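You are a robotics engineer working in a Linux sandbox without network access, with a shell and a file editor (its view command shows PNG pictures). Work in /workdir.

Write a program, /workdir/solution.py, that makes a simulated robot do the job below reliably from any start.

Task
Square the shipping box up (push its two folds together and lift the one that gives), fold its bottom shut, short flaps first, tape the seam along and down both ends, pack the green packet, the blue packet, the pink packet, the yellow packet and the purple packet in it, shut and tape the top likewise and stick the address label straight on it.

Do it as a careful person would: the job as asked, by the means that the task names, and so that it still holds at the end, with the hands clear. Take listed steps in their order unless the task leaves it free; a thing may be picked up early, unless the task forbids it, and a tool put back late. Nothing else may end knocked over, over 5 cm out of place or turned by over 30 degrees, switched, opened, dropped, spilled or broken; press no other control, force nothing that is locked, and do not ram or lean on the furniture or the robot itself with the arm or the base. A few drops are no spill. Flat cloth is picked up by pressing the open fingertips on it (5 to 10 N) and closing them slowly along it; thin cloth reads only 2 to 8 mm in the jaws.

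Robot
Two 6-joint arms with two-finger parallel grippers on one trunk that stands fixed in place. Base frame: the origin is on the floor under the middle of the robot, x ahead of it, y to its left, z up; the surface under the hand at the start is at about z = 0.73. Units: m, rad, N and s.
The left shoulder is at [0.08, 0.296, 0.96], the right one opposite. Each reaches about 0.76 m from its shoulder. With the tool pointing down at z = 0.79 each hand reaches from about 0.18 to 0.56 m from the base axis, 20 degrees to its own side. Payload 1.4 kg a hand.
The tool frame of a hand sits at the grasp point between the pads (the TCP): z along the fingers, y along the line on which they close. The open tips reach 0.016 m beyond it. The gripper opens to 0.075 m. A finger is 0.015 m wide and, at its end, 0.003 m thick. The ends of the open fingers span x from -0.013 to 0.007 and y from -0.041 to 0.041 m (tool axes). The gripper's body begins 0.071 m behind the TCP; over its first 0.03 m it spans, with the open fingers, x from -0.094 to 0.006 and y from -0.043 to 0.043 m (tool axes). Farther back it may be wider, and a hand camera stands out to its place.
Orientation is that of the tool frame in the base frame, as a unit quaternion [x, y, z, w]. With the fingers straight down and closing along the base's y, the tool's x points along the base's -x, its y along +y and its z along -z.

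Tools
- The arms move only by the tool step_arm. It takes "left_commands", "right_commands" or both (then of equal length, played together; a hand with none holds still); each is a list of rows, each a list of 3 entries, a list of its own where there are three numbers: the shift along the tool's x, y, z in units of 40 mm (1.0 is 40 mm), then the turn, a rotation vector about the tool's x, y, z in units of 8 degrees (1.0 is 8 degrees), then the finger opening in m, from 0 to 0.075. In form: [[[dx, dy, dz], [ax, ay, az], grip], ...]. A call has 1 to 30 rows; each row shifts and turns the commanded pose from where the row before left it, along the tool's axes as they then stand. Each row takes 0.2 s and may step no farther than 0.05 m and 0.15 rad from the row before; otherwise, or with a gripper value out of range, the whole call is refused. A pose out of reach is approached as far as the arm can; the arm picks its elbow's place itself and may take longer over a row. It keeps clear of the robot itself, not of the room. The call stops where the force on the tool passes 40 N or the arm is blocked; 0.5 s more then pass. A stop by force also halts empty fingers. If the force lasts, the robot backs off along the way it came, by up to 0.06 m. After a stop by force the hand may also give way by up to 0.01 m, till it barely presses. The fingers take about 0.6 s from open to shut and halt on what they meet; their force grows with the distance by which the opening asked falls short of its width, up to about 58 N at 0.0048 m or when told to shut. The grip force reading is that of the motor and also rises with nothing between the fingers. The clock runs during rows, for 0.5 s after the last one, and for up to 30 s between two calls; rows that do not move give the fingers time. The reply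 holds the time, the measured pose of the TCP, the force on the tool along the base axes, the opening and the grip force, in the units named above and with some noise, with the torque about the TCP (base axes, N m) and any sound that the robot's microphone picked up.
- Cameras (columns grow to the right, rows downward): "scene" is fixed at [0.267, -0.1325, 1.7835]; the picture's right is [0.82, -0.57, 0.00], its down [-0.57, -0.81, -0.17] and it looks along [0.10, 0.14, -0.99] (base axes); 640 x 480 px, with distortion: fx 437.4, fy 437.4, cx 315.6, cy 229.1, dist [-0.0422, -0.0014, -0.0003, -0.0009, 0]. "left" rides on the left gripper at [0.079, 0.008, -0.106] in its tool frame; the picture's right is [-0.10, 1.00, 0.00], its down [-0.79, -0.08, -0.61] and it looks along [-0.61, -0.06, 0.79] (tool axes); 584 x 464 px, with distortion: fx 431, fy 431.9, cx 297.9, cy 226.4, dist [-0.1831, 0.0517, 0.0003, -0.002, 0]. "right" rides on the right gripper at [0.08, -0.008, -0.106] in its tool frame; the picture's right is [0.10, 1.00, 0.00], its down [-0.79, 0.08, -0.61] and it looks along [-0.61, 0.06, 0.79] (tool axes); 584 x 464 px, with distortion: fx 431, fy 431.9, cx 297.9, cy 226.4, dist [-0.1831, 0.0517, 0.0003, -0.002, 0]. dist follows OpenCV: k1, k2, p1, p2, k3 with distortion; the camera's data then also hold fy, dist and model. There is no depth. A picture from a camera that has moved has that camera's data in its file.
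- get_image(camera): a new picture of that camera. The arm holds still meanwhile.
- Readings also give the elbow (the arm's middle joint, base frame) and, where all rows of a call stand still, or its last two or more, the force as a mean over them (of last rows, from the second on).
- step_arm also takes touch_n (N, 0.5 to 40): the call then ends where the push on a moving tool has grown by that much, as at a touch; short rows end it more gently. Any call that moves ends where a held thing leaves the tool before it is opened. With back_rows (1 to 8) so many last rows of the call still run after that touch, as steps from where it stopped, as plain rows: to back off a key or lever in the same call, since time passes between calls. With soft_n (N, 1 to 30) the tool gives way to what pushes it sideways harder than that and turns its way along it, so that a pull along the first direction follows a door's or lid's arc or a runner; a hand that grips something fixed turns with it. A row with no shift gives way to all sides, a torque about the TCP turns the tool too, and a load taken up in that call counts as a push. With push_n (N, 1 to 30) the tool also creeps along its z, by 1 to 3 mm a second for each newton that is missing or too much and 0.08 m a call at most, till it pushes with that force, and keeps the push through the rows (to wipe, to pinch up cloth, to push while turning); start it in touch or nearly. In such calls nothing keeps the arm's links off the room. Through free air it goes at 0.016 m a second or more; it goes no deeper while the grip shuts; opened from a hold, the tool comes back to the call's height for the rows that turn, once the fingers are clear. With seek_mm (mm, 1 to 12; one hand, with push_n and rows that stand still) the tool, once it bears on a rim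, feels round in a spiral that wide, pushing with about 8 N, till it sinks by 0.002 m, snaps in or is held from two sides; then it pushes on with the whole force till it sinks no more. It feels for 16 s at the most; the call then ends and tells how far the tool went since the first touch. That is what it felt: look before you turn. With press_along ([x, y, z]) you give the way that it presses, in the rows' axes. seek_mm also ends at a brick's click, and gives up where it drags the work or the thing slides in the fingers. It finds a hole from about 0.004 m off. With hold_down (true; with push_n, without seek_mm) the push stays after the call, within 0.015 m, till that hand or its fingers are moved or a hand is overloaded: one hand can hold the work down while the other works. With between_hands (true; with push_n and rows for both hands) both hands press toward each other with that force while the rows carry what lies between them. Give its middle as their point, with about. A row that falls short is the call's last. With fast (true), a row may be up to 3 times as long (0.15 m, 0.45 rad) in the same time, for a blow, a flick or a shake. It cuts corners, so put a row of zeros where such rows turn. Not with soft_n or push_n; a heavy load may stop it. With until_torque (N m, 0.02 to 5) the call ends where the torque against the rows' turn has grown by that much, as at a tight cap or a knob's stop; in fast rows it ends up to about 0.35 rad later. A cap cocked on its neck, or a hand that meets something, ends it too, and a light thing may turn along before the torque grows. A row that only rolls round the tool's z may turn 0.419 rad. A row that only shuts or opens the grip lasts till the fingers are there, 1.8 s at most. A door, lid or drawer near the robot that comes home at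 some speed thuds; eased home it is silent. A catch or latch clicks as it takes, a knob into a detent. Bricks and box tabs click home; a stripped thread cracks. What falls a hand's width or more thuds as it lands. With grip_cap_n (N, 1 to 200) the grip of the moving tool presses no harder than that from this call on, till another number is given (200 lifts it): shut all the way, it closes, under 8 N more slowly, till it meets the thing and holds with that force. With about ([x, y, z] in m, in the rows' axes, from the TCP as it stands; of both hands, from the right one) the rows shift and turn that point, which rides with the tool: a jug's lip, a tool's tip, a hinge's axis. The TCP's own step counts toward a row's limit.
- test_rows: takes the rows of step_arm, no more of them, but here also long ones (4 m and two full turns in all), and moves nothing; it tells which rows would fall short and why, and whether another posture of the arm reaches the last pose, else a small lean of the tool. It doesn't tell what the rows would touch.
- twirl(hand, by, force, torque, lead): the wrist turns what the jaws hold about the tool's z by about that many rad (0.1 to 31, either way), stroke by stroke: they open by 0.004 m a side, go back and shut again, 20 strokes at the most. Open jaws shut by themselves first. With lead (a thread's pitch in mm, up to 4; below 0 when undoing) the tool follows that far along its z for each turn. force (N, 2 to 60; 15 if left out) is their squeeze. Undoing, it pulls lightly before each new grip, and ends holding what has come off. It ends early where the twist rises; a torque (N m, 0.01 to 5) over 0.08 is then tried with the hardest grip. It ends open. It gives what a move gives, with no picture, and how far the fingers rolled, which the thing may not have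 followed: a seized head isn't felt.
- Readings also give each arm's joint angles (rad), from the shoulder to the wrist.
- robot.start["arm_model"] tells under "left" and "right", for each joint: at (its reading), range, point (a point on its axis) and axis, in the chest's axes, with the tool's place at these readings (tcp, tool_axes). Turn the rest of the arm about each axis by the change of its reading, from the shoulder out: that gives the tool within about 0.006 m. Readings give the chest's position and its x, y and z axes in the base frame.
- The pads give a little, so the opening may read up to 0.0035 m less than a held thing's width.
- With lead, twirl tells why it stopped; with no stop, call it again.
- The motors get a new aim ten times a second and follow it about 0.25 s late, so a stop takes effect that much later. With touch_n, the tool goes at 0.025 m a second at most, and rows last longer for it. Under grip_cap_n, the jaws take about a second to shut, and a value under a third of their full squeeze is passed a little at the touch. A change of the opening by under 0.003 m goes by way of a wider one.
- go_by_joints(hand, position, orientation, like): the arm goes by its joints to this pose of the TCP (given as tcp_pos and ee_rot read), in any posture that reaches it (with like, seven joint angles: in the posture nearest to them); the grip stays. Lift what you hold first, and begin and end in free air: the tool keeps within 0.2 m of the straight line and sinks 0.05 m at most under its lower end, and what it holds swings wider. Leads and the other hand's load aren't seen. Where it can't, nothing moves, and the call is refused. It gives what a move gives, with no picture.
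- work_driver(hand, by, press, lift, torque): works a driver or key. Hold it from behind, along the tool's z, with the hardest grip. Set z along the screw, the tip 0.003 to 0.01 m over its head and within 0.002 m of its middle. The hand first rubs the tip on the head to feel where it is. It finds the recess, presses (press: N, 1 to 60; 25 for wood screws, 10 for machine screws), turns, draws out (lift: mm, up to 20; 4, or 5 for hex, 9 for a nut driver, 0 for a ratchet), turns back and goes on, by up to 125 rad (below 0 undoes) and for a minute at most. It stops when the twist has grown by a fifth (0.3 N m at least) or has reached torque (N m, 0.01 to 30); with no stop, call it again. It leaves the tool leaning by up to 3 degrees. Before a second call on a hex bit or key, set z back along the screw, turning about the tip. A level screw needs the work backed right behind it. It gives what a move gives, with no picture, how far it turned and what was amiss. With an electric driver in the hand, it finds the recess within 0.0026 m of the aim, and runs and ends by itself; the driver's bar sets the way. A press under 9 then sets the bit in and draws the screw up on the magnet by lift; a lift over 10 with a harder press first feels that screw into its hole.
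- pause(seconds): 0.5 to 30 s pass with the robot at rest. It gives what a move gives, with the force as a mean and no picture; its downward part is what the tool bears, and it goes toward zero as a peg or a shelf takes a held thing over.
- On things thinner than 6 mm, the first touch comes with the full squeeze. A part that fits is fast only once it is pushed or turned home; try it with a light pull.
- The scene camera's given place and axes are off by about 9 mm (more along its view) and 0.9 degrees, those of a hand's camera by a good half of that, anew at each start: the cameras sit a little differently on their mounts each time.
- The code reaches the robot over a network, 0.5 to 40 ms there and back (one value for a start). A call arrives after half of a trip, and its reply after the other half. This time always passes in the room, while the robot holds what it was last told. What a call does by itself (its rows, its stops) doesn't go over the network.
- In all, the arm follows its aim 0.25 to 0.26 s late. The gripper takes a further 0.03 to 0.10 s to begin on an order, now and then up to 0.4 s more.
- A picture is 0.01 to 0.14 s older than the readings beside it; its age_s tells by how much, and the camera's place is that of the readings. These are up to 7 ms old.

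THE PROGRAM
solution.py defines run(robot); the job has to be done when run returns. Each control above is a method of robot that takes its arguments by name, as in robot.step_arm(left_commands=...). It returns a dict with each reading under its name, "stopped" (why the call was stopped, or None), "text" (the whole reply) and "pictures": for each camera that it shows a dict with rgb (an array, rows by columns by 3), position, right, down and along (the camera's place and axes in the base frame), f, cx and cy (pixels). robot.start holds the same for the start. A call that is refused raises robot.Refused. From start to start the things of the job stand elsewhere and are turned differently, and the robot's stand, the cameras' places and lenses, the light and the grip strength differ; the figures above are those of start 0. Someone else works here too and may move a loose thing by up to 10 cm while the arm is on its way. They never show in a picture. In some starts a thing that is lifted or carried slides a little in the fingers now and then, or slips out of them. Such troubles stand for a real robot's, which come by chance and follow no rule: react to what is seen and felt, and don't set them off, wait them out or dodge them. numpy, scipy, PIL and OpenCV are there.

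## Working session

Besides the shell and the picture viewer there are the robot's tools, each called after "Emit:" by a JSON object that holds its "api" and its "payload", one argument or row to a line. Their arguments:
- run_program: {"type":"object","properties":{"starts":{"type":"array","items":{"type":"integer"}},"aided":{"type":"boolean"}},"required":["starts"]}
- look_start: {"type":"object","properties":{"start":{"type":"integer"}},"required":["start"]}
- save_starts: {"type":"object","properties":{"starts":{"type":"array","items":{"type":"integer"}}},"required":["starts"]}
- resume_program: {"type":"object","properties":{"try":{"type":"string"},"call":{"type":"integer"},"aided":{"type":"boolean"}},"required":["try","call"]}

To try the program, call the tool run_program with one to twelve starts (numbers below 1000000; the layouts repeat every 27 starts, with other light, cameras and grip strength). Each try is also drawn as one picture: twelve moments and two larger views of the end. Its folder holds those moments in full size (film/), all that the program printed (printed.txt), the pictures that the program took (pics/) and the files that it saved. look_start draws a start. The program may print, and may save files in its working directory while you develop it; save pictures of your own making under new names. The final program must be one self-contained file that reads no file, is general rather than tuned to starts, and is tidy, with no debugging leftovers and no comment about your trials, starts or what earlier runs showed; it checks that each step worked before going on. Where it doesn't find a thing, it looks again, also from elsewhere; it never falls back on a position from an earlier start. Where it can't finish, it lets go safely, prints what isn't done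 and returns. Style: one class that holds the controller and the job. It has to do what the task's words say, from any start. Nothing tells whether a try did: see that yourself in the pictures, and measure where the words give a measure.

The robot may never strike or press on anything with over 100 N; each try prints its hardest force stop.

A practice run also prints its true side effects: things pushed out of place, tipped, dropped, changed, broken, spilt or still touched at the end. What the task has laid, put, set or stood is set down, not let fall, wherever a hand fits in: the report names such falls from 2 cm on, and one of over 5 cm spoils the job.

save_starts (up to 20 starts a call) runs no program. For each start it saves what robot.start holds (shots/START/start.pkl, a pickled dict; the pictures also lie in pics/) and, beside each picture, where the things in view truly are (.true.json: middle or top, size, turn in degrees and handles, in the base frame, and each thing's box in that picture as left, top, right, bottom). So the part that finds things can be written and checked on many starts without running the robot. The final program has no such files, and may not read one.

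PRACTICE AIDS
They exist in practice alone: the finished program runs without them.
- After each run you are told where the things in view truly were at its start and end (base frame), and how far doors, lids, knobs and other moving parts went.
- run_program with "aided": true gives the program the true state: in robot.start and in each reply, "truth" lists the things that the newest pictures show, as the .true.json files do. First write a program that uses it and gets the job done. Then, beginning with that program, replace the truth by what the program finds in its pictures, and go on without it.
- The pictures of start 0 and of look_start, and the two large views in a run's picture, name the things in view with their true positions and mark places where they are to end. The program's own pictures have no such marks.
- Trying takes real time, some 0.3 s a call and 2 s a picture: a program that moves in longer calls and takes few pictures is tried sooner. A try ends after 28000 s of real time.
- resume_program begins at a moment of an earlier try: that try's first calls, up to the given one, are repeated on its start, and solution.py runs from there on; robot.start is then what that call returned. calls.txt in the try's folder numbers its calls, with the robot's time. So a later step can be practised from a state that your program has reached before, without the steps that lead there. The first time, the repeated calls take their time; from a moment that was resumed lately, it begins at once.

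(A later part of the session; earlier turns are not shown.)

```bash
cd /workdir; ls src dev; wc -l src/*.py
```

```text
dev:
ba.py
ba2.py
cal.pkl
core.py
dry.py
e1.py
e10.py
e11.py
e12.py
e2.py
e3.py
e4.py
e5.py
e6.py
e7.py
e8.py
e9.py
e_cal.py
fitk.py
harness.py
kin.py
lib.py
mk.py
mk.sh
mkcal.py
mont.py
plot.py
t_anchor.py
t_cal.py
t_fit2.py
t_fric.py
t_poses.py
t_tape.py
t_tape2.py
views16.pkl
views2.pkl
views7.pkl
views9.pkl

src:
00_head.py
10_arm.py
20_move.py
25_room.py
30_calib.py
40_box.py
45_square.py
50_turn.py
55_flaps.py
60_gun.py
  103 src/00_head.py
  116 src/10_arm.py
  131 src/20_move.py
  144 src/25_room.py
  187 src/30_calib.py
   18 src/40_box.py
   82 src/45_square.py
   54 src/50_turn.py
   56 src/55_flaps.py
   90 src/60_gun.py
  981 total
```

```bash
cd /workdir; cat src/00_head.py src/10_arm.py src/20_move.py
```

```text
"""Square up, tape, pack, close and label a shipping box with two soft six-joint arms."""
from collections import namedtuple
from functools import lru_cache, partial

import cv2
import numpy as np
from scipy.spatial.distance import cdist
from scipy.spatial.transform import Rotation

HANDS = ("left", "right")
SIDE = {"left": 1.0, "right": -1.0}
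OTHER = {"left": "right", "right": "left"}
JOINTS = [0, 1, 3, 4, 5, 6]
X, Y, Z = np.eye(3)
OPEN = 0.075
TABLE = 0.73
STIFFNESS = np.array([80.0, 80.0, 80.0, 10.0, 10.0, 10.0])  # N m per rad
MOST_STRAIN = 0.5  # rad by which the aim may be turned beyond the hand
FRICTION = np.array([0.005, 0.012, 0.0125, 0.009, 0.008, 0.007])  # rad by which a joint trails its aim

# Postures (joint readings, the same for both arms): out of the way, and a tour that shows every joint's offset.
PARK = np.array([-0.45, -0.5, 1.9, 1.1, 1.57, 0.0])
TOUR = np.array([[0.0, -0.5, 1.9, 1.2, 1.5, -1.7], [0.7, -0.1, 2.4, 0.1, 2.2, -1.7], [0.9, 0.7, 1.2, 1.1, 2.3, -1.8],
                 [0.7, 0.7, 1.1, 0.9, 1.4, -1.3], [-0.1, 0.7, 1.4, 1.2, 0.8, -0.1], [0.4, 0.0, 2.3, 0.0, 0.8, 1.8],
                 [-0.1, 0.5, 1.4, 1.4, 0.8, 1.8], [0.9, 0.5, 1.1, 1.3, 1.8, 1.6], [0.3, 0.0, 1.7, 1.3, 1.5, 0.3]])

# A waypoint: the TCP, the tool's axes, the opening (None keeps it) and the force (and torque) to push with.
Way = namedtuple("Way", "place rot opening push", defaults=(None, (0.0, 0.0, 0.0)))

# The outcome of a search: how roomy the best route is, the route, its joint readings and its parameters.
Choice = namedtuple("Choice", "score route path values")

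# The box. Its axes run along the seam, from the front wall to the back wall, and from the bottom to the top.
# Walls are in the order left, right, front, back; flaps[0] are the bottom's angles (0 open, 90 shut), flaps[1] the top's.
Box = namedtuple("Box", "centre rot skew flaps")
LENGTH, WIDTH, CARD, FLAP = 0.24, 0.17, 0.0035, 0.086
HALF_HEIGHT = np.array([0.047, 0.047, 0.0505, 0.0505])

# The tape gun lying on its side: x to its nose, z up, from the middle of its outline.
ROLLER, ROLLER_RADIUS = np.array([0.139, -0.051, 0.0]), 0.012
ROLL, ROLL_RADIUS = np.array([0.035, 0.008, 0.0]), 0.054
HANDLE = np.array([-0.055, -0.0175, -0.019])  # where the fingertips go
BACKWARD_LEAN = 8.0
GUN_MASS, GUN_BALANCE, GUN_HEIGHT = 0.47, np.array([-0.01, -0.005, 0.0]), 0.029
GUN_PARTS = [((-0.093, -0.017, 0.0), (0.062, 0.012, 0.016)), ((0.035, 0.008, 0.0), (0.054, 0.054, 0.029)),
             ((0.115, -0.03, 0.0), (0.038, 0.033, 0.029))]

# Solid things are blocks: a centre, axes and half sizes.
FIXED = [(np.array([0.5, 0.0, TABLE - 0.5]), np.eye(3), np.array([2.0, 2.0, 0.5])),
         (np.array([0.055, 0.0, 0.85]), np.eye(3), np.array([0.115, 0.41, 0.04]))]
BERTH = 0.016  # the room that moving parts want around them


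def unit(v):
    v = np.asarray(v, float)
    return v / np.linalg.norm(v)


def turn(vector):
    """Rotation matrix of a rotation vector."""
    return cv2.Rodrigues(np.asarray(vector, float))[0]


def about(axis, degrees):
    return turn(unit(axis) * np.radians(degrees))


def turn_of(matrix):
    """Rotation vector of a rotation matrix."""
    return Rotation.from_matrix(matrix).as_rotvec()


def axes(z, y):
    """Tool axes with the fingers along z, closing as nearly as possible along y."""
    z = unit(z)
    y = unit(y - z * np.dot(y, z))
    return np.column_stack([np.cross(y, z), y, z])


def leaning(forward, leftward, spin=0.0):
    """Tool axes with the fingers down, leaning toward +x and +y and spun about the vertical by so many degrees."""
    return axes([np.tan(np.radians(forward)), np.tan(np.radians(leftward)), -1], about(Z, spin) @ Y)


def heading(v):
    return np.degrees(np.arctan2(v[1], v[0]))


def touch(point, rot, opening=None, push=(0.0, 0.0, 0.0)):
    """The waypoint that brings the fingertips to a point."""
    return Way(point - rot[:, 2] * 0.015, rot, opening, np.array(push, float))


def skew(v):
    out = np.zeros(v.shape[:-1] + (3, 3))
    out[..., 2, 1], out[..., 0, 2], out[..., 1, 0] = v[..., 0], v[..., 1], v[..., 2]
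    return out - np.swapaxes(out, -1, -2)


def cross(a, b):
    return a[..., [1, 2, 0]] * b[..., [2, 0, 1]] - a[..., [2, 0, 1]] * b[..., [1, 2, 0]]


class BoxPacker:
    """Controller and job. Poses are true poses in the base frame, joint vectors are as the motors read them."""

    def __init__(self, robot):
        self.robot = robot
        self.state = robot.start
        self.chain, self.offset, self.mount, self.lens = {}, {}, {}, {}
        self.aim, self.goal, self.lead, self.grip = {}, {}, {}, {}
        self.adrift = set()
        self.random = np.random.default_rng(0)
        self.box, self.things = None, {}
        self.cargo = {hand: np.zeros((0, 5)) for hand in HANDS}
        self.load = {hand: None for hand in HANDS}
        self.push = {hand: np.zeros(6) for hand in HANDS}
        chest = np.array(self.state["chest position"])
        for hand in HANDS:
            model = self.state["arm_model"][hand]
            axis = np.array(model["axis"])[JOINTS]
            self.chain[hand] = dict(
                at=np.array(model["at"])[JOINTS], range=np.array(model["range"])[JOINTS],
                point=np.array(model["point"])[JOINTS] + chest, axis=axis / np.linalg.norm(axis, axis=1)[:, None],
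                tcp=np.array(model["tcp"]) + chest,
                tool=Rotation.from_matrix(np.array(model["tool_axes"]).T).as_matrix())
            self.offset[hand] = np.zeros(6)
            self.aim[hand] = self.chain[hand]["at"].copy()
            self.goal[hand] = self.aim[hand].copy()
            self.lead[hand] = np.zeros(6)
            self.grip[hand] = OPEN
        for name, picture in self.state["pictures"].items():
            place = np.array(picture["position"])
            rot = Rotation.from_matrix(np.column_stack([picture[k] for k in ("right", "down", "along")])).as_matrix()
            if name in HANDS:
                chain = self.chain[name]
                place, rot = chain["tool"].T @ (place - chain["tcp"]), chain["tool"].T @ rot
            self.mount[name] = (place, rot)
            self.lens[name] = (np.array([[picture["f"], 0, picture["cx"]], [0, picture["fy"], picture["cy"]], [0, 0, 1]]),
                               np.array(picture["dist"], float))

    # ---------------------------------------------------------------- kinematics

    def forward(self, hand, q):
        """TCP, tool axes, and a point and the direction of each joint's axis."""
        chain = self.chain[hand]
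        rot, shift = np.eye(3), np.zeros(3)
        points, spins = np.empty((6, 3)), np.empty((6, 3))
        for i in range(6):
            points[i], spins[i] = rot @ chain["point"][i] + shift, rot @ chain["axis"][i]
            step = turn(spins[i] * (q[i] - chain["at"][i]))
            rot, shift = step @ rot, step @ (shift - points[i]) + points[i]
        return rot @ chain["tcp"] + shift, rot @ chain["tool"], points, spins

    def sag(self, hand, q):
        """How far the links lie from the motors' readings under their own weight and the load."""
        tcp, rot, points, spins = self.forward(hand, q)
        centres = np.vstack([(points[1:5] + points[2:6]) / 2, tcp + rot @ [-0.035, 0, -0.095]])
        masses = np.array([1.3, 0.9, 0.45, 0.35, 0.75])
        if self.load[hand]:
            mass, centre = self.load[hand]
            centres[4] = (centres[4] * masses[4] + (tcp + rot @ centre) * mass) / (masses[4] + mass)
            masses[4] += mass
        torque = np.zeros(6)
        for i in range(1, 6):
            lever = masses[i - 1:] @ (centres[i - 1:] - points[i])
            torque[i] = 9.81 * (spins[i, 1] * lever[0] - spins[i, 0] * lever[1])
        return np.radians(torque * [0, 0.04, 0.04, 0.25, 0.25, 0.25] + 0.15 * np.tanh(torque / 0.05))

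    def true_joints(self, hand, q):
        return q + self.offset[hand] + self.sag(hand, q)

    def pose_at(self, hand, q):
        return self.forward(hand, self.true_joints(hand, q))[:2]

    def joints(self, hand):
        return np.array(self.state[hand + "_joint angles"])[JOINTS]

    def pose(self, hand):
        """Where the hand truly is."""
        return self.pose_at(hand, self.joints(hand))

    def target(self, hand):
        """Where the hand was last sent."""
        return self.pose_at(hand, self.goal[hand])

    def solve(self, hand, place, rot, seed, margin=0.05):
        """Joint readings that put the hand at a pose, near the seed; None if it is out of reach."""
        low, high = self.chain[hand]["range"].T
        weight = np.array([1, 1, 1, 0.25, 0.25, 0.25])
        q = np.array(seed, float)
        for i in range(40):
            if i % 4 == 0:
                bias = self.true_joints(hand, q) - q
            tcp, tool, points, spins = self.forward(hand, q + bias)
            error = np.r_[place - tcp, turn_of(rot @ tool.T)] * weight
            if np.linalg.norm(error) < 1e-4:
                return q
            jac = np.vstack([cross(spins, tcp - points).T, spins.T]) * weight[:, None]
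            step = jac.T @ np.linalg.solve(jac @ jac.T + 2e-5 * np.eye(6), error)
            moved = np.clip(q + step * min(1.0, 0.4 / np.abs(step).max()), low + margin, high - margin)
            if np.abs(moved - q).max() < 1e-5:
                break
            q = moved
        return None

    def posture(self, hand, place, rot, margin=0.05):
        """Elbow-up joint readings for a pose, whatever the arm's present posture."""
        chain = self.chain[hand]
        wrist = place + rot @ [-0.044, 0, -0.165] - chain["point"][0]
        seed = np.array([-SIDE[hand] * np.arctan2(wrist[1], wrist[0]), 0.3, 1.7, 0.0, np.pi / 2, 0.0])
        tool, _, spins = self.forward(hand, seed)[1:]
        seed[3] = np.clip(np.arctan2(np.cross(tool[:, 2], rot[:, 2]) @ spins[3], tool[:, 2] @ rot[:, 2]), -1.4, 1.4)
        tool, _, spins = self.forward(hand, seed)[1:]
        seed[4] += np.clip(np.arctan2(np.cross(tool[:, 2], rot[:, 2]) @ spins[4], tool[:, 2] @ rot[:, 2]), -1.4, 1.4)
        tool, _, spins = self.forward(hand, seed)[1:]
        seed[5] = np.clip(np.arctan2(np.cross(tool[:, 0], rot[:, 0]) @ spins[5], tool[:, 0] @ rot[:, 0]), -2.0, 2.0)
        return self.solve(hand, place, rot, seed, margin)

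    # ---------------------------------------------------------------- motion

    def wrench_map(self, hand, q):
        """Joint torques per force and torque at the TCP, and the wrench that bears the hand's load."""
        tcp, rot, points, spins = self.forward(hand, q + self.offset[hand])
        mass, centre = self.load[hand] or (0.0, np.zeros(3))
        weight = 9.81 * mass * Z
        return np.hstack([cross(spins, tcp - points), spins]), np.r_[weight, cross(rot @ centre, weight)]

    def effort(self, hand):
        """The force with which the hand pushes, from how far its joints trail their aim."""
        q = self.joints(hand)
        jac, load = self.wrench_map(hand, q)
        torque = STIFFNESS * (self.aim[hand] - q - 0.7 * self.lead[hand]) - jac @ load
        trust = 1 / (STIFFNESS * FRICTION)
        return np.linalg.lstsq(jac[:, :3] * trust[:, None], torque * trust, rcond=None)[0]

    def send(self, tracks, **options):
        """Play tracks (hand -> a row each of joints, opening and push). False if the robot stopped early."""
        count = max(len(track) for track in tracks.values())
        for first in range(0, count, 30):
            commands = {}
            for hand, track in tracks.items():
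                place, rot = self.forward(hand, self.aim[hand])[:2]
                low, high = self.chain[hand]["range"].T
                rows = []
                for i in range(first, min(count, first + 30)):
                    q, self.grip[hand], self.push[hand] = track[min(i, len(track) - 1)]
                    self.lead[hand] = np.clip(self.lead[hand] + 4 * (q - self.goal[hand]), -FRICTION, FRICTION)
                    jac, load = self.wrench_map(hand, q)
                    strain = jac @ (self.push[hand] + load) / STIFFNESS
                    strain *= min(1.0, MOST_STRAIN / (np.linalg.norm(jac[:, 3:].T @ strain) + 1e-9))
                    aim = np.clip(q + self.lead[hand] + strain, low + 0.02, high - 0.02)
                    while True:
                        new_place, new_rot = self.forward(hand, aim)[:2]
                        shift, twist = rot.T @ (new_place - place), turn_of(rot.T @ new_rot)
                        if np.linalg.norm(shift) < 0.049 and np.linalg.norm(twist) < 0.148:
                            break
                        aim = aim + 0.15 * (self.aim[hand] - aim)
                    self.goal[hand], self.aim[hand] = q, aim
                    rows.append([(shift / 0.04).tolist(), (np.degrees(twist) / 8).tolist(), float(self.grip[hand])])
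                    place, rot = new_place, new_rot
                commands[hand + "_commands"] = rows
            self.state = self.robot.step_arm(**commands, **options)
            if self.state["stopped"] or "out of reach" in self.state["text"]:
                for hand in tracks:
                    self.goal[hand], self.aim[hand] = self.joints(hand), self.joints(hand)
                    self.lead[hand], self.push[hand] = np.zeros(6), np.zeros(6)
                self.adrift |= set(tracks)
                return False
        return True

    def resync(self):
        """After a stop the robot's aim is known only roughly. In free air, set it anew."""
        for hand in sorted(self.adrift):
            place, rot = self.forward(hand, self.aim[hand])[:2]
            try:
                self.state = self.robot.go_by_joints(hand=hand, position=place.tolist(),
                                                     orientation=Rotation.from_matrix(rot).as_quat().tolist(),
                                                     like=self.state[hand + "_joint angles"])
                self.adrift.discard(hand)
            except self.robot.Refused:
                pass

    @staticmethod
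    def rows_between(a, b, speed):
        """How many rows it takes from one pose to another."""
        return max(np.linalg.norm(b[0] - a[0]) / min(0.042, speed * 0.2),
                   np.linalg.norm(turn_of(a[1].T @ b[1])) / min(0.13, speed * 0.8 + 0.03))

    def swing(self, speed=0.2, **paths):
        """Go through joint readings, or lists of them, on straight lines in joint space."""
        self.resync()
        tracks = {}
        for hand, path in paths.items():
            here, rows = self.goal[hand], []
            for there in np.reshape(path, (-1, 6)):
                shares = np.linspace(0, 1, 13)
                poses = [self.forward(hand, here + (there - here) * share) for share in shares]
                clock = np.cumsum([0] + [self.rows_between(a, b, speed) + 1e-6 for a, b in zip(poses, poses[1:])])
                rows += [here + (there - here) * np.interp(t, clock, shares) for t in np.linspace(0, clock[-1], int(clock[-1]) + 2)[1:]]
                rows.append(there)
                here = there
            tracks[hand] = [(q, self.grip[hand], np.zeros(6)) for q in rows[:-1]]
        return self.send(tracks)

    def plan(self, routes, speed=0.1, seeds=None):
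        """Tracks along straight lines through waypoints; None if out of reach."""
        q = {hand: (seeds or self.goal)[hand] for hand in routes}
        here = {hand: Way(*self.pose_at(hand, q[hand]), self.grip[hand], self.push[hand]) for hand in routes}
        tracks = {hand: [] for hand in routes}
        for k in range(max(len(route) for route in routes.values())):
            there, count = {}, 1
            for hand, route in routes.items():
                way = Way(*route[min(k, len(route) - 1)])
                there[hand] = way._replace(opening=here[hand].opening if way.opening is None else way.opening,
                                           push=np.r_[way.push, np.zeros(3)][:6])
                count = max(count, self.rows_between(here[hand], way, speed),
                            np.linalg.norm((there[hand].push - here[hand].push)[:3]) / (1 + 10 * speed))
            count = int(np.ceil(count))
            for hand in routes:
                a, b = here[hand], there[hand]
                twist = turn_of(a.rot.T @ b.rot)
                for s in np.arange(1, count + 1) / count:
                    step = self.solve(hand, a.place + (b.place - a.place) * s, a.rot @ turn(twist * s), q[hand])
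                    if step is None or np.abs(step - q[hand]).max() > 0.45:
                        return None
                    q[hand] = step
                    tracks[hand].append((step, b.opening, a.push + (b.push - a.push) * s))
            here = there
        return tracks

    def move(self, speed=0.1, wait=0, options=None, **routes):
        """Move one hand or both through a waypoint or a list of them."""
        tracks = self.plan({hand: route if isinstance(route, list) else [route] for hand, route in routes.items()}, speed)
        if tracks is None:
            raise RuntimeError("a pose is out of reach")
        return self.send({hand: track + track[-1:] * wait for hand, track in tracks.items()}, **(options or {}))

    def fingers(self, wait=3, options=None, **openings):
        return self.send({hand: [(self.goal[hand], opening, self.push[hand])] * wait for hand, opening in openings.items()},
                         **(options or {}))

    def reach(self, speed=0.2, **ways):
        """Swing to waypoints in free air."""
        goals = {hand: self.posture(hand, *way[:2]) for hand, way in ways.items()}
        if any(q is None for q in goals.values()):
            raise RuntimeError("a pose is out of reach")
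        self.grip.update({hand: way[2] for hand, way in ways.items() if Way(*way).opening is not None})
        return self.swing(speed, **goals)
```

```bash
cd /workdir; cat src/25_room.py src/40_box.py src/45_square.py src/50_turn.py
```

```text
    # ---------------------------------------------------------------- clearance

    @staticmethod
    @lru_cache(maxsize=None)
    def hand_shape(opening):
        """Balls on a gripper and its camera, in the tool frame: x, y, z, radius and the room that each wants at work."""
        points = []
        for z in (0.015, 0.005, -0.005, -0.02, -0.04, -0.055):
            back = np.interp(-z, [-0.015, 0, 0.02, 0.04, 0.055], [0.006, 0.019, 0.038, 0.06, 0.092])
            thick = np.interp(-z, [-0.015, 0, 0.02, 0.04, 0.055], [0.002, 0.005, 0.012, 0.022, 0.028])
            points += [(x, s * (opening / 2 + y), z) for x in np.linspace(0.005, -back, 2 + int(back / 0.025))
                       for s in (1, -1) for y in (0, thick)]
        wide = max(0.047, opening / 2 + 0.028)
        points += [(x, y, z) for x in np.linspace(0.006, -0.094, 5) for y in np.linspace(-wide, wide, 5) for z in (-0.064, -0.09)]
        points += [(x, y, z) for x in (0.06, 0.08, 0.1) for y in (-0.025, 0, 0.025) for z in (-0.1, -0.122, -0.145)]
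        balls = [(*point, 0.0) for point in points] + [(x, 0, -0.125, 0.01) for x in (0.0, 0.02, 0.04)]
        balls = np.array(balls + [(-0.045, 0, z, 0.032) for z in (-0.11, -0.13, -0.15, -0.17, -0.2)])
        return np.c_[balls, np.minimum(BERTH, 0.17 * (0.008 - balls[:, 2]))]

    def body(self, hand, q, opening=None):
        """The balls of an arm, its gripper and its cargo in the base frame."""
        tcp, rot, points, _ = self.forward(hand, q + self.offset[hand])
        balls = np.vstack([self.hand_shape(round(self.grip[hand] if opening is None else opening, 3)), self.cargo[hand]])
        balls[:, :3] = tcp + balls[:, :3] @ rot.T
        shares = np.linspace(0.25, 1, 6)[:, None]
        links = np.vstack([points[1] + (points[2] - points[1]) * shares[2:], points[2] + (points[3] - points[2]) * shares, points[4]])
        return np.vstack([balls, np.c_[links, np.full((len(links), 2), [0.04, BERTH])]])

    def blocks(self, box=None, but=()):
        """Everything solid, stacked; the box may be given in another state."""
        found = FIXED + [block for name, blocks in self.things.items() if name not in but for block in blocks]
        if "box" not in but and (box or self.box):
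            found = found + self.panels(box or self.box)
        return tuple(np.array(part) for part in zip(*found))

    @staticmethod
    def gaps(points, blocks):
        """Signed distance of each point from the nearest block."""
        centres, rots, halves = blocks
        beyond = np.abs((points - centres[:, None]) @ rots) - halves[:, None]
        return (np.sqrt((np.maximum(beyond, 0) ** 2).sum(-1)) + np.minimum(beyond.max(-1), 0)).min(0)

    def room(self, balls, blocks, other=None, at_work=True):
        """The least share of its wanted room that any ball has, from blocks and from the other arm's balls."""
        want = balls[:, 4] if at_work else np.full(len(balls), BERTH)
        share = ((self.gaps(balls[:, :3], blocks) - balls[:, 3])[want > 0] / want[want > 0]).min()
        if other is not None:
            share = min(share, ((cdist(balls[:, :3], other[:, :3]) - other[:, 3]).min(1) - balls[:, 3]).min() / (2 * BERTH))
        return share

    def rate(self, hand, route, scenes, others, floor):
        """How much room a route leaves, to things and to the joints' ends, and its joint readings. None marks free travel."""
        low, high = self.chain[hand]["range"].T
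        score, path, opening, q = 1.5, [], None, None
        for way, scene, other in zip(route, scenes, others):
            last, q = q, None
            if way is None:
                path.append(None)
                continue
            q = self.posture(hand, *way[:2]) if last is None else self.solve(hand, *way[:2], last)
            if q is None or last is not None and np.abs(q - last).max() > 1.3:
                return -np.inf, None
            opening = opening if way.opening is None else way.opening
            score = min(score, np.minimum(q - low, high - q).min() / 0.12, self.room(self.body(hand, q, opening), scene, other))
            path.append(q)
            if score <= floor:
                break
        return score, path

    def choose(self, hand, make, low, high, scenes=None, others=None, first=None, tries=120, enough=1.0):
        """Search between low and high for the parameters from which make() builds the roomiest route."""
        low, high = np.array(low, float), np.array(high, float)
        best = (-np.inf, None, None, None)
        for i in range(tries):
            if i == 0:
                guess = (low + high) / 2 if first is None else np.array(first, float)
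            elif best[1] is None or i < tries / 3 or i % 4 == 0:
                guess = self.random.uniform(low, high)
            else:
                guess = np.clip(best[3] + (high - low) * self.random.normal(0, 0.2 - 0.17 * i / tries, len(low)), low, high)
            route = make(*guess)
            scenes = scenes or [self.blocks()] * len(route)
            score, path = self.rate(hand, route, scenes, others or [None] * len(route), best[0])
            if score > best[0]:
                best = (score, route, path, guess)
                if score >= enough:
                    break
        return Choice(*best)

    def travel(self, hand, goal, opening=None, speed=0.2, but=()):
        """Go to joint readings through free air, round whatever is in the way."""
        scene, other = self.blocks(but=but), self.body(OTHER[hand], self.goal[OTHER[hand]])
        openings = {self.grip[hand], self.grip[hand] if opening is None else opening}
        low, high = self.chain[hand]["range"].T
        reach = np.array([1.0, 1.0, 0.9, 0.6, 0.5, 0.3])

        def room(q):
            return min(self.room(self.body(hand, q, gap), scene, other, False) for gap in openings)

        ends = np.array([self.goal[hand], goal])
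        tight = np.array([room(q) for q in ends]) - 0.15

        def free(a, b):
            count = int(np.linalg.norm((b - a) * reach) / 0.03) + 1
            for share in self.random.permutation(count) + 1:
                q = a + (b - a) * share / count
                if room(q) < min(1.5, (tight + 5 * np.linalg.norm((ends - q) * reach, axis=1)).min()):
                    return False
            return True

        trees = [[[ends[0]]], [[ends[1]]]]
        path = list(ends) if free(*ends) else None
        for i in range(1500):
            if path:
                break
            grown, far = trees[i % 2], trees[1 - i % 2]
            centre = grown[self.random.integers(len(grown))][-1] if i % 3 else ends.mean(0)
            q = np.clip(centre + self.random.normal(0, self.random.uniform(0.03, 0.4), 6) / reach, low + 0.1, high - 0.1)
            branch = min(grown, key=lambda branch: np.linalg.norm((branch[-1] - q) * reach))
            if free(branch[-1], q):
                grown.append(branch + [q])
                meet = min(far, key=lambda branch: np.linalg.norm((branch[-1] - q) * reach))
                if free(q, meet[-1]):
                    path = (grown[-1] + meet[::-1])[::1 if i % 2 == 0 else -1]
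        if not path:
            raise RuntimeError("no free way for the %s arm" % hand)
        def length(path):
            return np.linalg.norm(np.diff(path, axis=0) * reach, axis=1).sum()

        for i in range(60 if len(path) > 2 else 0):
            k = self.random.integers(1, len(path) - 1)
            between = path[k - 1] + (path[k + 1] - path[k - 1]) * self.random.uniform()
            moved = path[k] + (between - path[k]) * self.random.uniform(0.1, 0.7) * (self.random.uniform(size=6) < 0.6)
            if free(path[k - 1], path[k + 1]):
                del path[k]
            elif length([path[k - 1], moved, path[k + 1]]) < length(path[k - 1:k + 2]) and free(path[k - 1], moved) \
                    and free(moved, path[k + 1]):
                path[k] = moved
            if len(path) == 2:
                break
        if opening is not None:
            self.grip[hand] = opening
        return self.swing(speed, **{hand: path[1:]})

    # ---------------------------------------------------------------- the box's shape

    @staticmethod
    def panels(box):
        """Blocks of the four walls, the bottom's flaps and the top's. Axes: along the crease, away from it, outward."""
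        lean = np.array([-np.cos(np.radians(box.skew)), np.sin(np.radians(box.skew)), 0])
        side = np.array([lean[1], -lean[0], 0])
        along, outward = np.array([lean, -lean, X, -X]), np.array([side, -side, -Y, Y])
        middle = np.array([X * LENGTH, -X * LENGTH, -lean * WIDTH, lean * WIDTH]) / 2 + outward * CARD / 2
        span = np.array([WIDTH, WIDTH, LENGTH, LENGTH]) / 2
        blocks = [(middle[i], np.column_stack([along[i], Z, outward[i]]), (span[i], HALF_HEIGHT[i], CARD / 2)) for i in range(4)]
        for end, up in enumerate((-Z, Z)):
            for i, angle in enumerate(np.radians(box.flaps[end])):
                away, face = up * np.cos(angle) - outward[i] * np.sin(angle), outward[i] * np.cos(angle) + up * np.sin(angle)
                blocks.append((middle[i] + up * HALF_HEIGHT[i] + away * FLAP / 2, np.column_stack([along[i], away, face]),
                               (span[i] - 0.003, FLAP / 2, CARD / 2)))
        return [(box.centre + box.rot @ centre, box.rot @ rot, np.array(half)) for centre, rot, half in blocks]

    # ---------------------------------------------------------------- squaring

    @staticmethod
    def flat_frame(box):
        """The point on the table under the flat box's left fold, and axes that run ahead, to the left and up."""
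        frame = about(Z, heading(box.rot[:, 0]) - 90)
        return np.r_[box.centre[:2], TABLE] + frame @ Y * (LENGTH + WIDTH) / 2, frame

    def slide_flat(self, origin, frame):
        """Press on the flat box with both hands and draw it over the table."""
        start = self.flat_frame(self.box)
        routes = {}
        for hand, y in (("left", -0.04), ("right", -0.25)):
            def route(*angles):
                return [touch(o + f @ [-0.03, y, z], f @ leaning(*angles), 0.0, -Z * push) for (o, f), z, push in (
                    (start, 0.04, 0), (start, 0.018, 0), (start, 0.009, 3), ((origin, frame), 0.009, 3), ((origin, frame), 0.04, 0))]
            choice = self.choose(hand, route, [0, -20, -40], [40, 30, 40], first=[15, 0 if hand == "left" else 20, 0])
            self.travel(hand, choice.path[0], 0.0)
            routes[hand] = choice.route
        for k, speed in ((1, 0.08), (2, 0.02), (3, 0.05), (4, 0.06)):
            self.move(speed, **{hand: route[k] for hand, route in routes.items()})

    def tips(self, hand):
        place, rot = self.pose(hand)
        return place + rot[:, 2] * 0.015

    def span(self):
        return np.linalg.norm(self.tips("left") - self.tips("right"))

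    @staticmethod
    def fold_ways(frame, left, right, force, skew=0.0, down=0.0):
        """Waypoints for shut fingertips on the two folds, pushing them together."""
        push = unit(left - right) * force
        opened = np.clip((skew - 20) / 100, 0, 1.1)
        return dict(left=touch(left, frame @ leaning(10, -27 - 13 * opened, 15), 0.0, -push - Z * down),
                    right=touch(right, frame @ leaning(24 - 4 * opened, 29 + opened, -18), 0.0, push - Z * down))

    def move_both(self, speed, steps):
        return self.move(speed, **{hand: [step[hand] for step in steps] for hand in HANDS})

    def square_once(self, height, middle, overshoot):
        """Push the folds together, lift them till the walls give, and open the box beyond square. False if it stayed flat."""
        origin, frame = self.flat_frame(self.box)

        def flat(out, lifts, force=0.0, down=0.0):
            return self.fold_ways(frame, origin + frame @ [0.0, out, lifts[0]],
                                  origin + frame @ [0.0, -LENGTH - WIDTH - out, lifts[1]], force, 0, down)

        def arc(skew, tilt, force, out=0.0):
            long = LENGTH * np.array([0, np.cos(np.radians(tilt)), np.sin(np.radians(tilt))])
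            short = WIDTH * np.array([0, -np.cos(np.radians(skew - tilt)), np.sin(np.radians(skew - tilt))])
            share = np.clip((skew - 30) / 60, 0, 1)
            hinge = origin + frame @ [0.0, -LENGTH, 0.0045] + frame[:, 1] * share * (middle - origin[1] + LENGTH / 2)
            apart = unit(long - short) * out
            return self.fold_ways(frame, hinge + frame @ (long + apart * [1, 1, 0]), hinge + frame @ (short - apart), force, skew)

        for hand, way in flat(0.012, (0.03, 0.03)).items():
            self.travel(hand, self.posture(hand, *way[:2]), 0.0)
        self.move_both(0.02, [flat(0.012, (0.002, 0.002), down=2)])
        level = np.array([self.tips(hand)[2] for hand in HANDS]) - TABLE + [0.0, height]
        self.move_both(0.02, [flat(0.012, level + 0.001), flat(0.003, level, 1), flat(0.003, level, 5)])
        self.say('level', level, [self.tips(hand)[2] - TABLE for hand in HANDS], self.span())
        if self.span() > 0.395:
            self.move_both(0.04, [flat(0.003, level + [0.03, 0.026], 7)])
        if self.span() > 0.395:
            self.move_both(0.1, [flat(0.003, level + [0.03, 0.026], 12)])
            before = self.span()
            self.move_both(0.1, [flat(0.003, level + [0.03, 0.026], 27)] * 2); true_box(self, ())
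            self.move_both(0.05, [arc(27, 11, 22), arc(38, 14, 11)]); true_box(self, ())
            self.say('span', before, self.span())
            if 0.33 < self.span() < before - 0.008:
                self.move_both(0.09, [arc(55, 16, 6), arc(75, 19, 4), arc(95, 23, 3), arc(115, 28, 3), arc(135, 33, 4)]); true_box(self, ())
                self.state = self.robot.pause(seconds=overshoot); true_box(self, ())
                away = arc(88, 0.7, 0, 0.035)
                self.move_both(0.09, [arc(120, 26, 2), arc(108, 17, 1.5), arc(96, 6, 1), arc(90, 0.7, 0.3), away,
                                      {hand: way._replace(place=way.place + Z * 0.02) for hand, way in away.items()}])
                return True
            if self.span() > 0.33:
                self.move_both(0.06, [flat(0.003, level + 0.01, 5), flat(0.003, level + 0.001, 2), flat(0.014, level + 0.003)])
        self.move_both(0.08, [flat(0.014, (0.04, 0.04))])
        return False

    # ---------------------------------------------------------------- turning the box

    def set_on_table(self, box, lift=0.0):
        """The same box with its lowest corner on the table, or so far above it."""
        lowest = min(centre[2] - np.abs(rot[2]) @ half for centre, rot, half in self.panels(box))
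        return box._replace(centre=box.centre + Z * (TABLE + lift - lowest))

    def plan_turn(self, spot, yaw, roll, lift=0.04, tries=120):
        """Routes that hold the box between its end walls like a lathe, roll it about its seam and set it down at a spot."""
        box = self.box
        swing = (yaw - heading(box.rot[:, 0]) + 180) % 360 - 180
        shares = np.r_[0, 0, np.linspace(0, 1, 7), 1, 1]
        lifts = np.r_[0, 0, [lift] * 7, 0, 0]
        outs = np.r_[0.025, [0] * 9, 0.025]
        states = [self.set_on_table(box._replace(centre=box.centre + (np.r_[spot, 0] - box.centre) * share,
                                                 rot=about(Z, swing * share) @ box.rot @ about(X, roll * share)), up)
                  for share, up in zip(shares, lifts)]
        scenes = [self.blocks(state) for state in states]

        def roller(spin, lean_from, lean_mid, lean_to):
            route = []
            for state, share, out in zip(states, shares, outs):
                centre, rot, _ = self.panels(state)[1]
                lean = np.interp(share, [0, 0.5, 1], [lean_from, lean_mid, lean_to])
                tool = rot @ about(Z, spin) @ about(Y, 180 + lean)
                route.append(touch(centre + rot[:, 2] * (CARD / 2 + out), tool, 0.05))
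            return route

        def pivot(wall, *angles):
            route = []
            for state, share, out in zip(states, shares, outs):
                centre, rot, _ = self.panels(state)[wall]
                spin, across, down = np.array(angles[:3]) * (1 - share) + np.array(angles[3:]) * share
                tool = about(Z, heading(-rot[:, 2]) + across) @ about(Y, 90 + down) @ about(Z, 180 + spin)
                route.append(touch(centre + rot[:, 2] * (CARD / 2 + out) + Z * (0 if roll else 0.03), tool, 0.0))
            return route

        left = self.choose("left", partial(pivot, 0), [-150, -30, 0] * 2, [150, 70, 70] * 2, scenes, tries=2 * tries)
        if roll:
            right = self.choose("right", roller, [-180, -50, -40, -50], [180, 50, 40, 50], scenes, tries=3 * tries)
        else:
            right = self.choose("right", partial(pivot, 1), [-150, -60, 0] * 2, [150, 60, 70] * 2, scenes, tries=2 * tries)
        return states, left, right

    def turn_box(self, states, left, right, squeeze=4.5):
        routes = {}
        for hand, choice in (("left", left), ("right", right)):
            self.travel(hand, choice.path[0], choice.route[0].opening)
            routes[hand] = [way._replace(push=-SIDE[hand] * state.rot[:, 0] * squeeze) for way, state in zip(choice.route, states)]
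        self.move(0.04, left=[left.route[1], routes["left"][1]], right=[right.route[1], routes["right"][1]])
        self.move(0.1, left=routes["left"][2:10], right=routes["right"][2:10]); true_box(self, ())
        self.move(0.05, left=left.route[9:], right=right.route[9:])
        self.box = states[-1]
```

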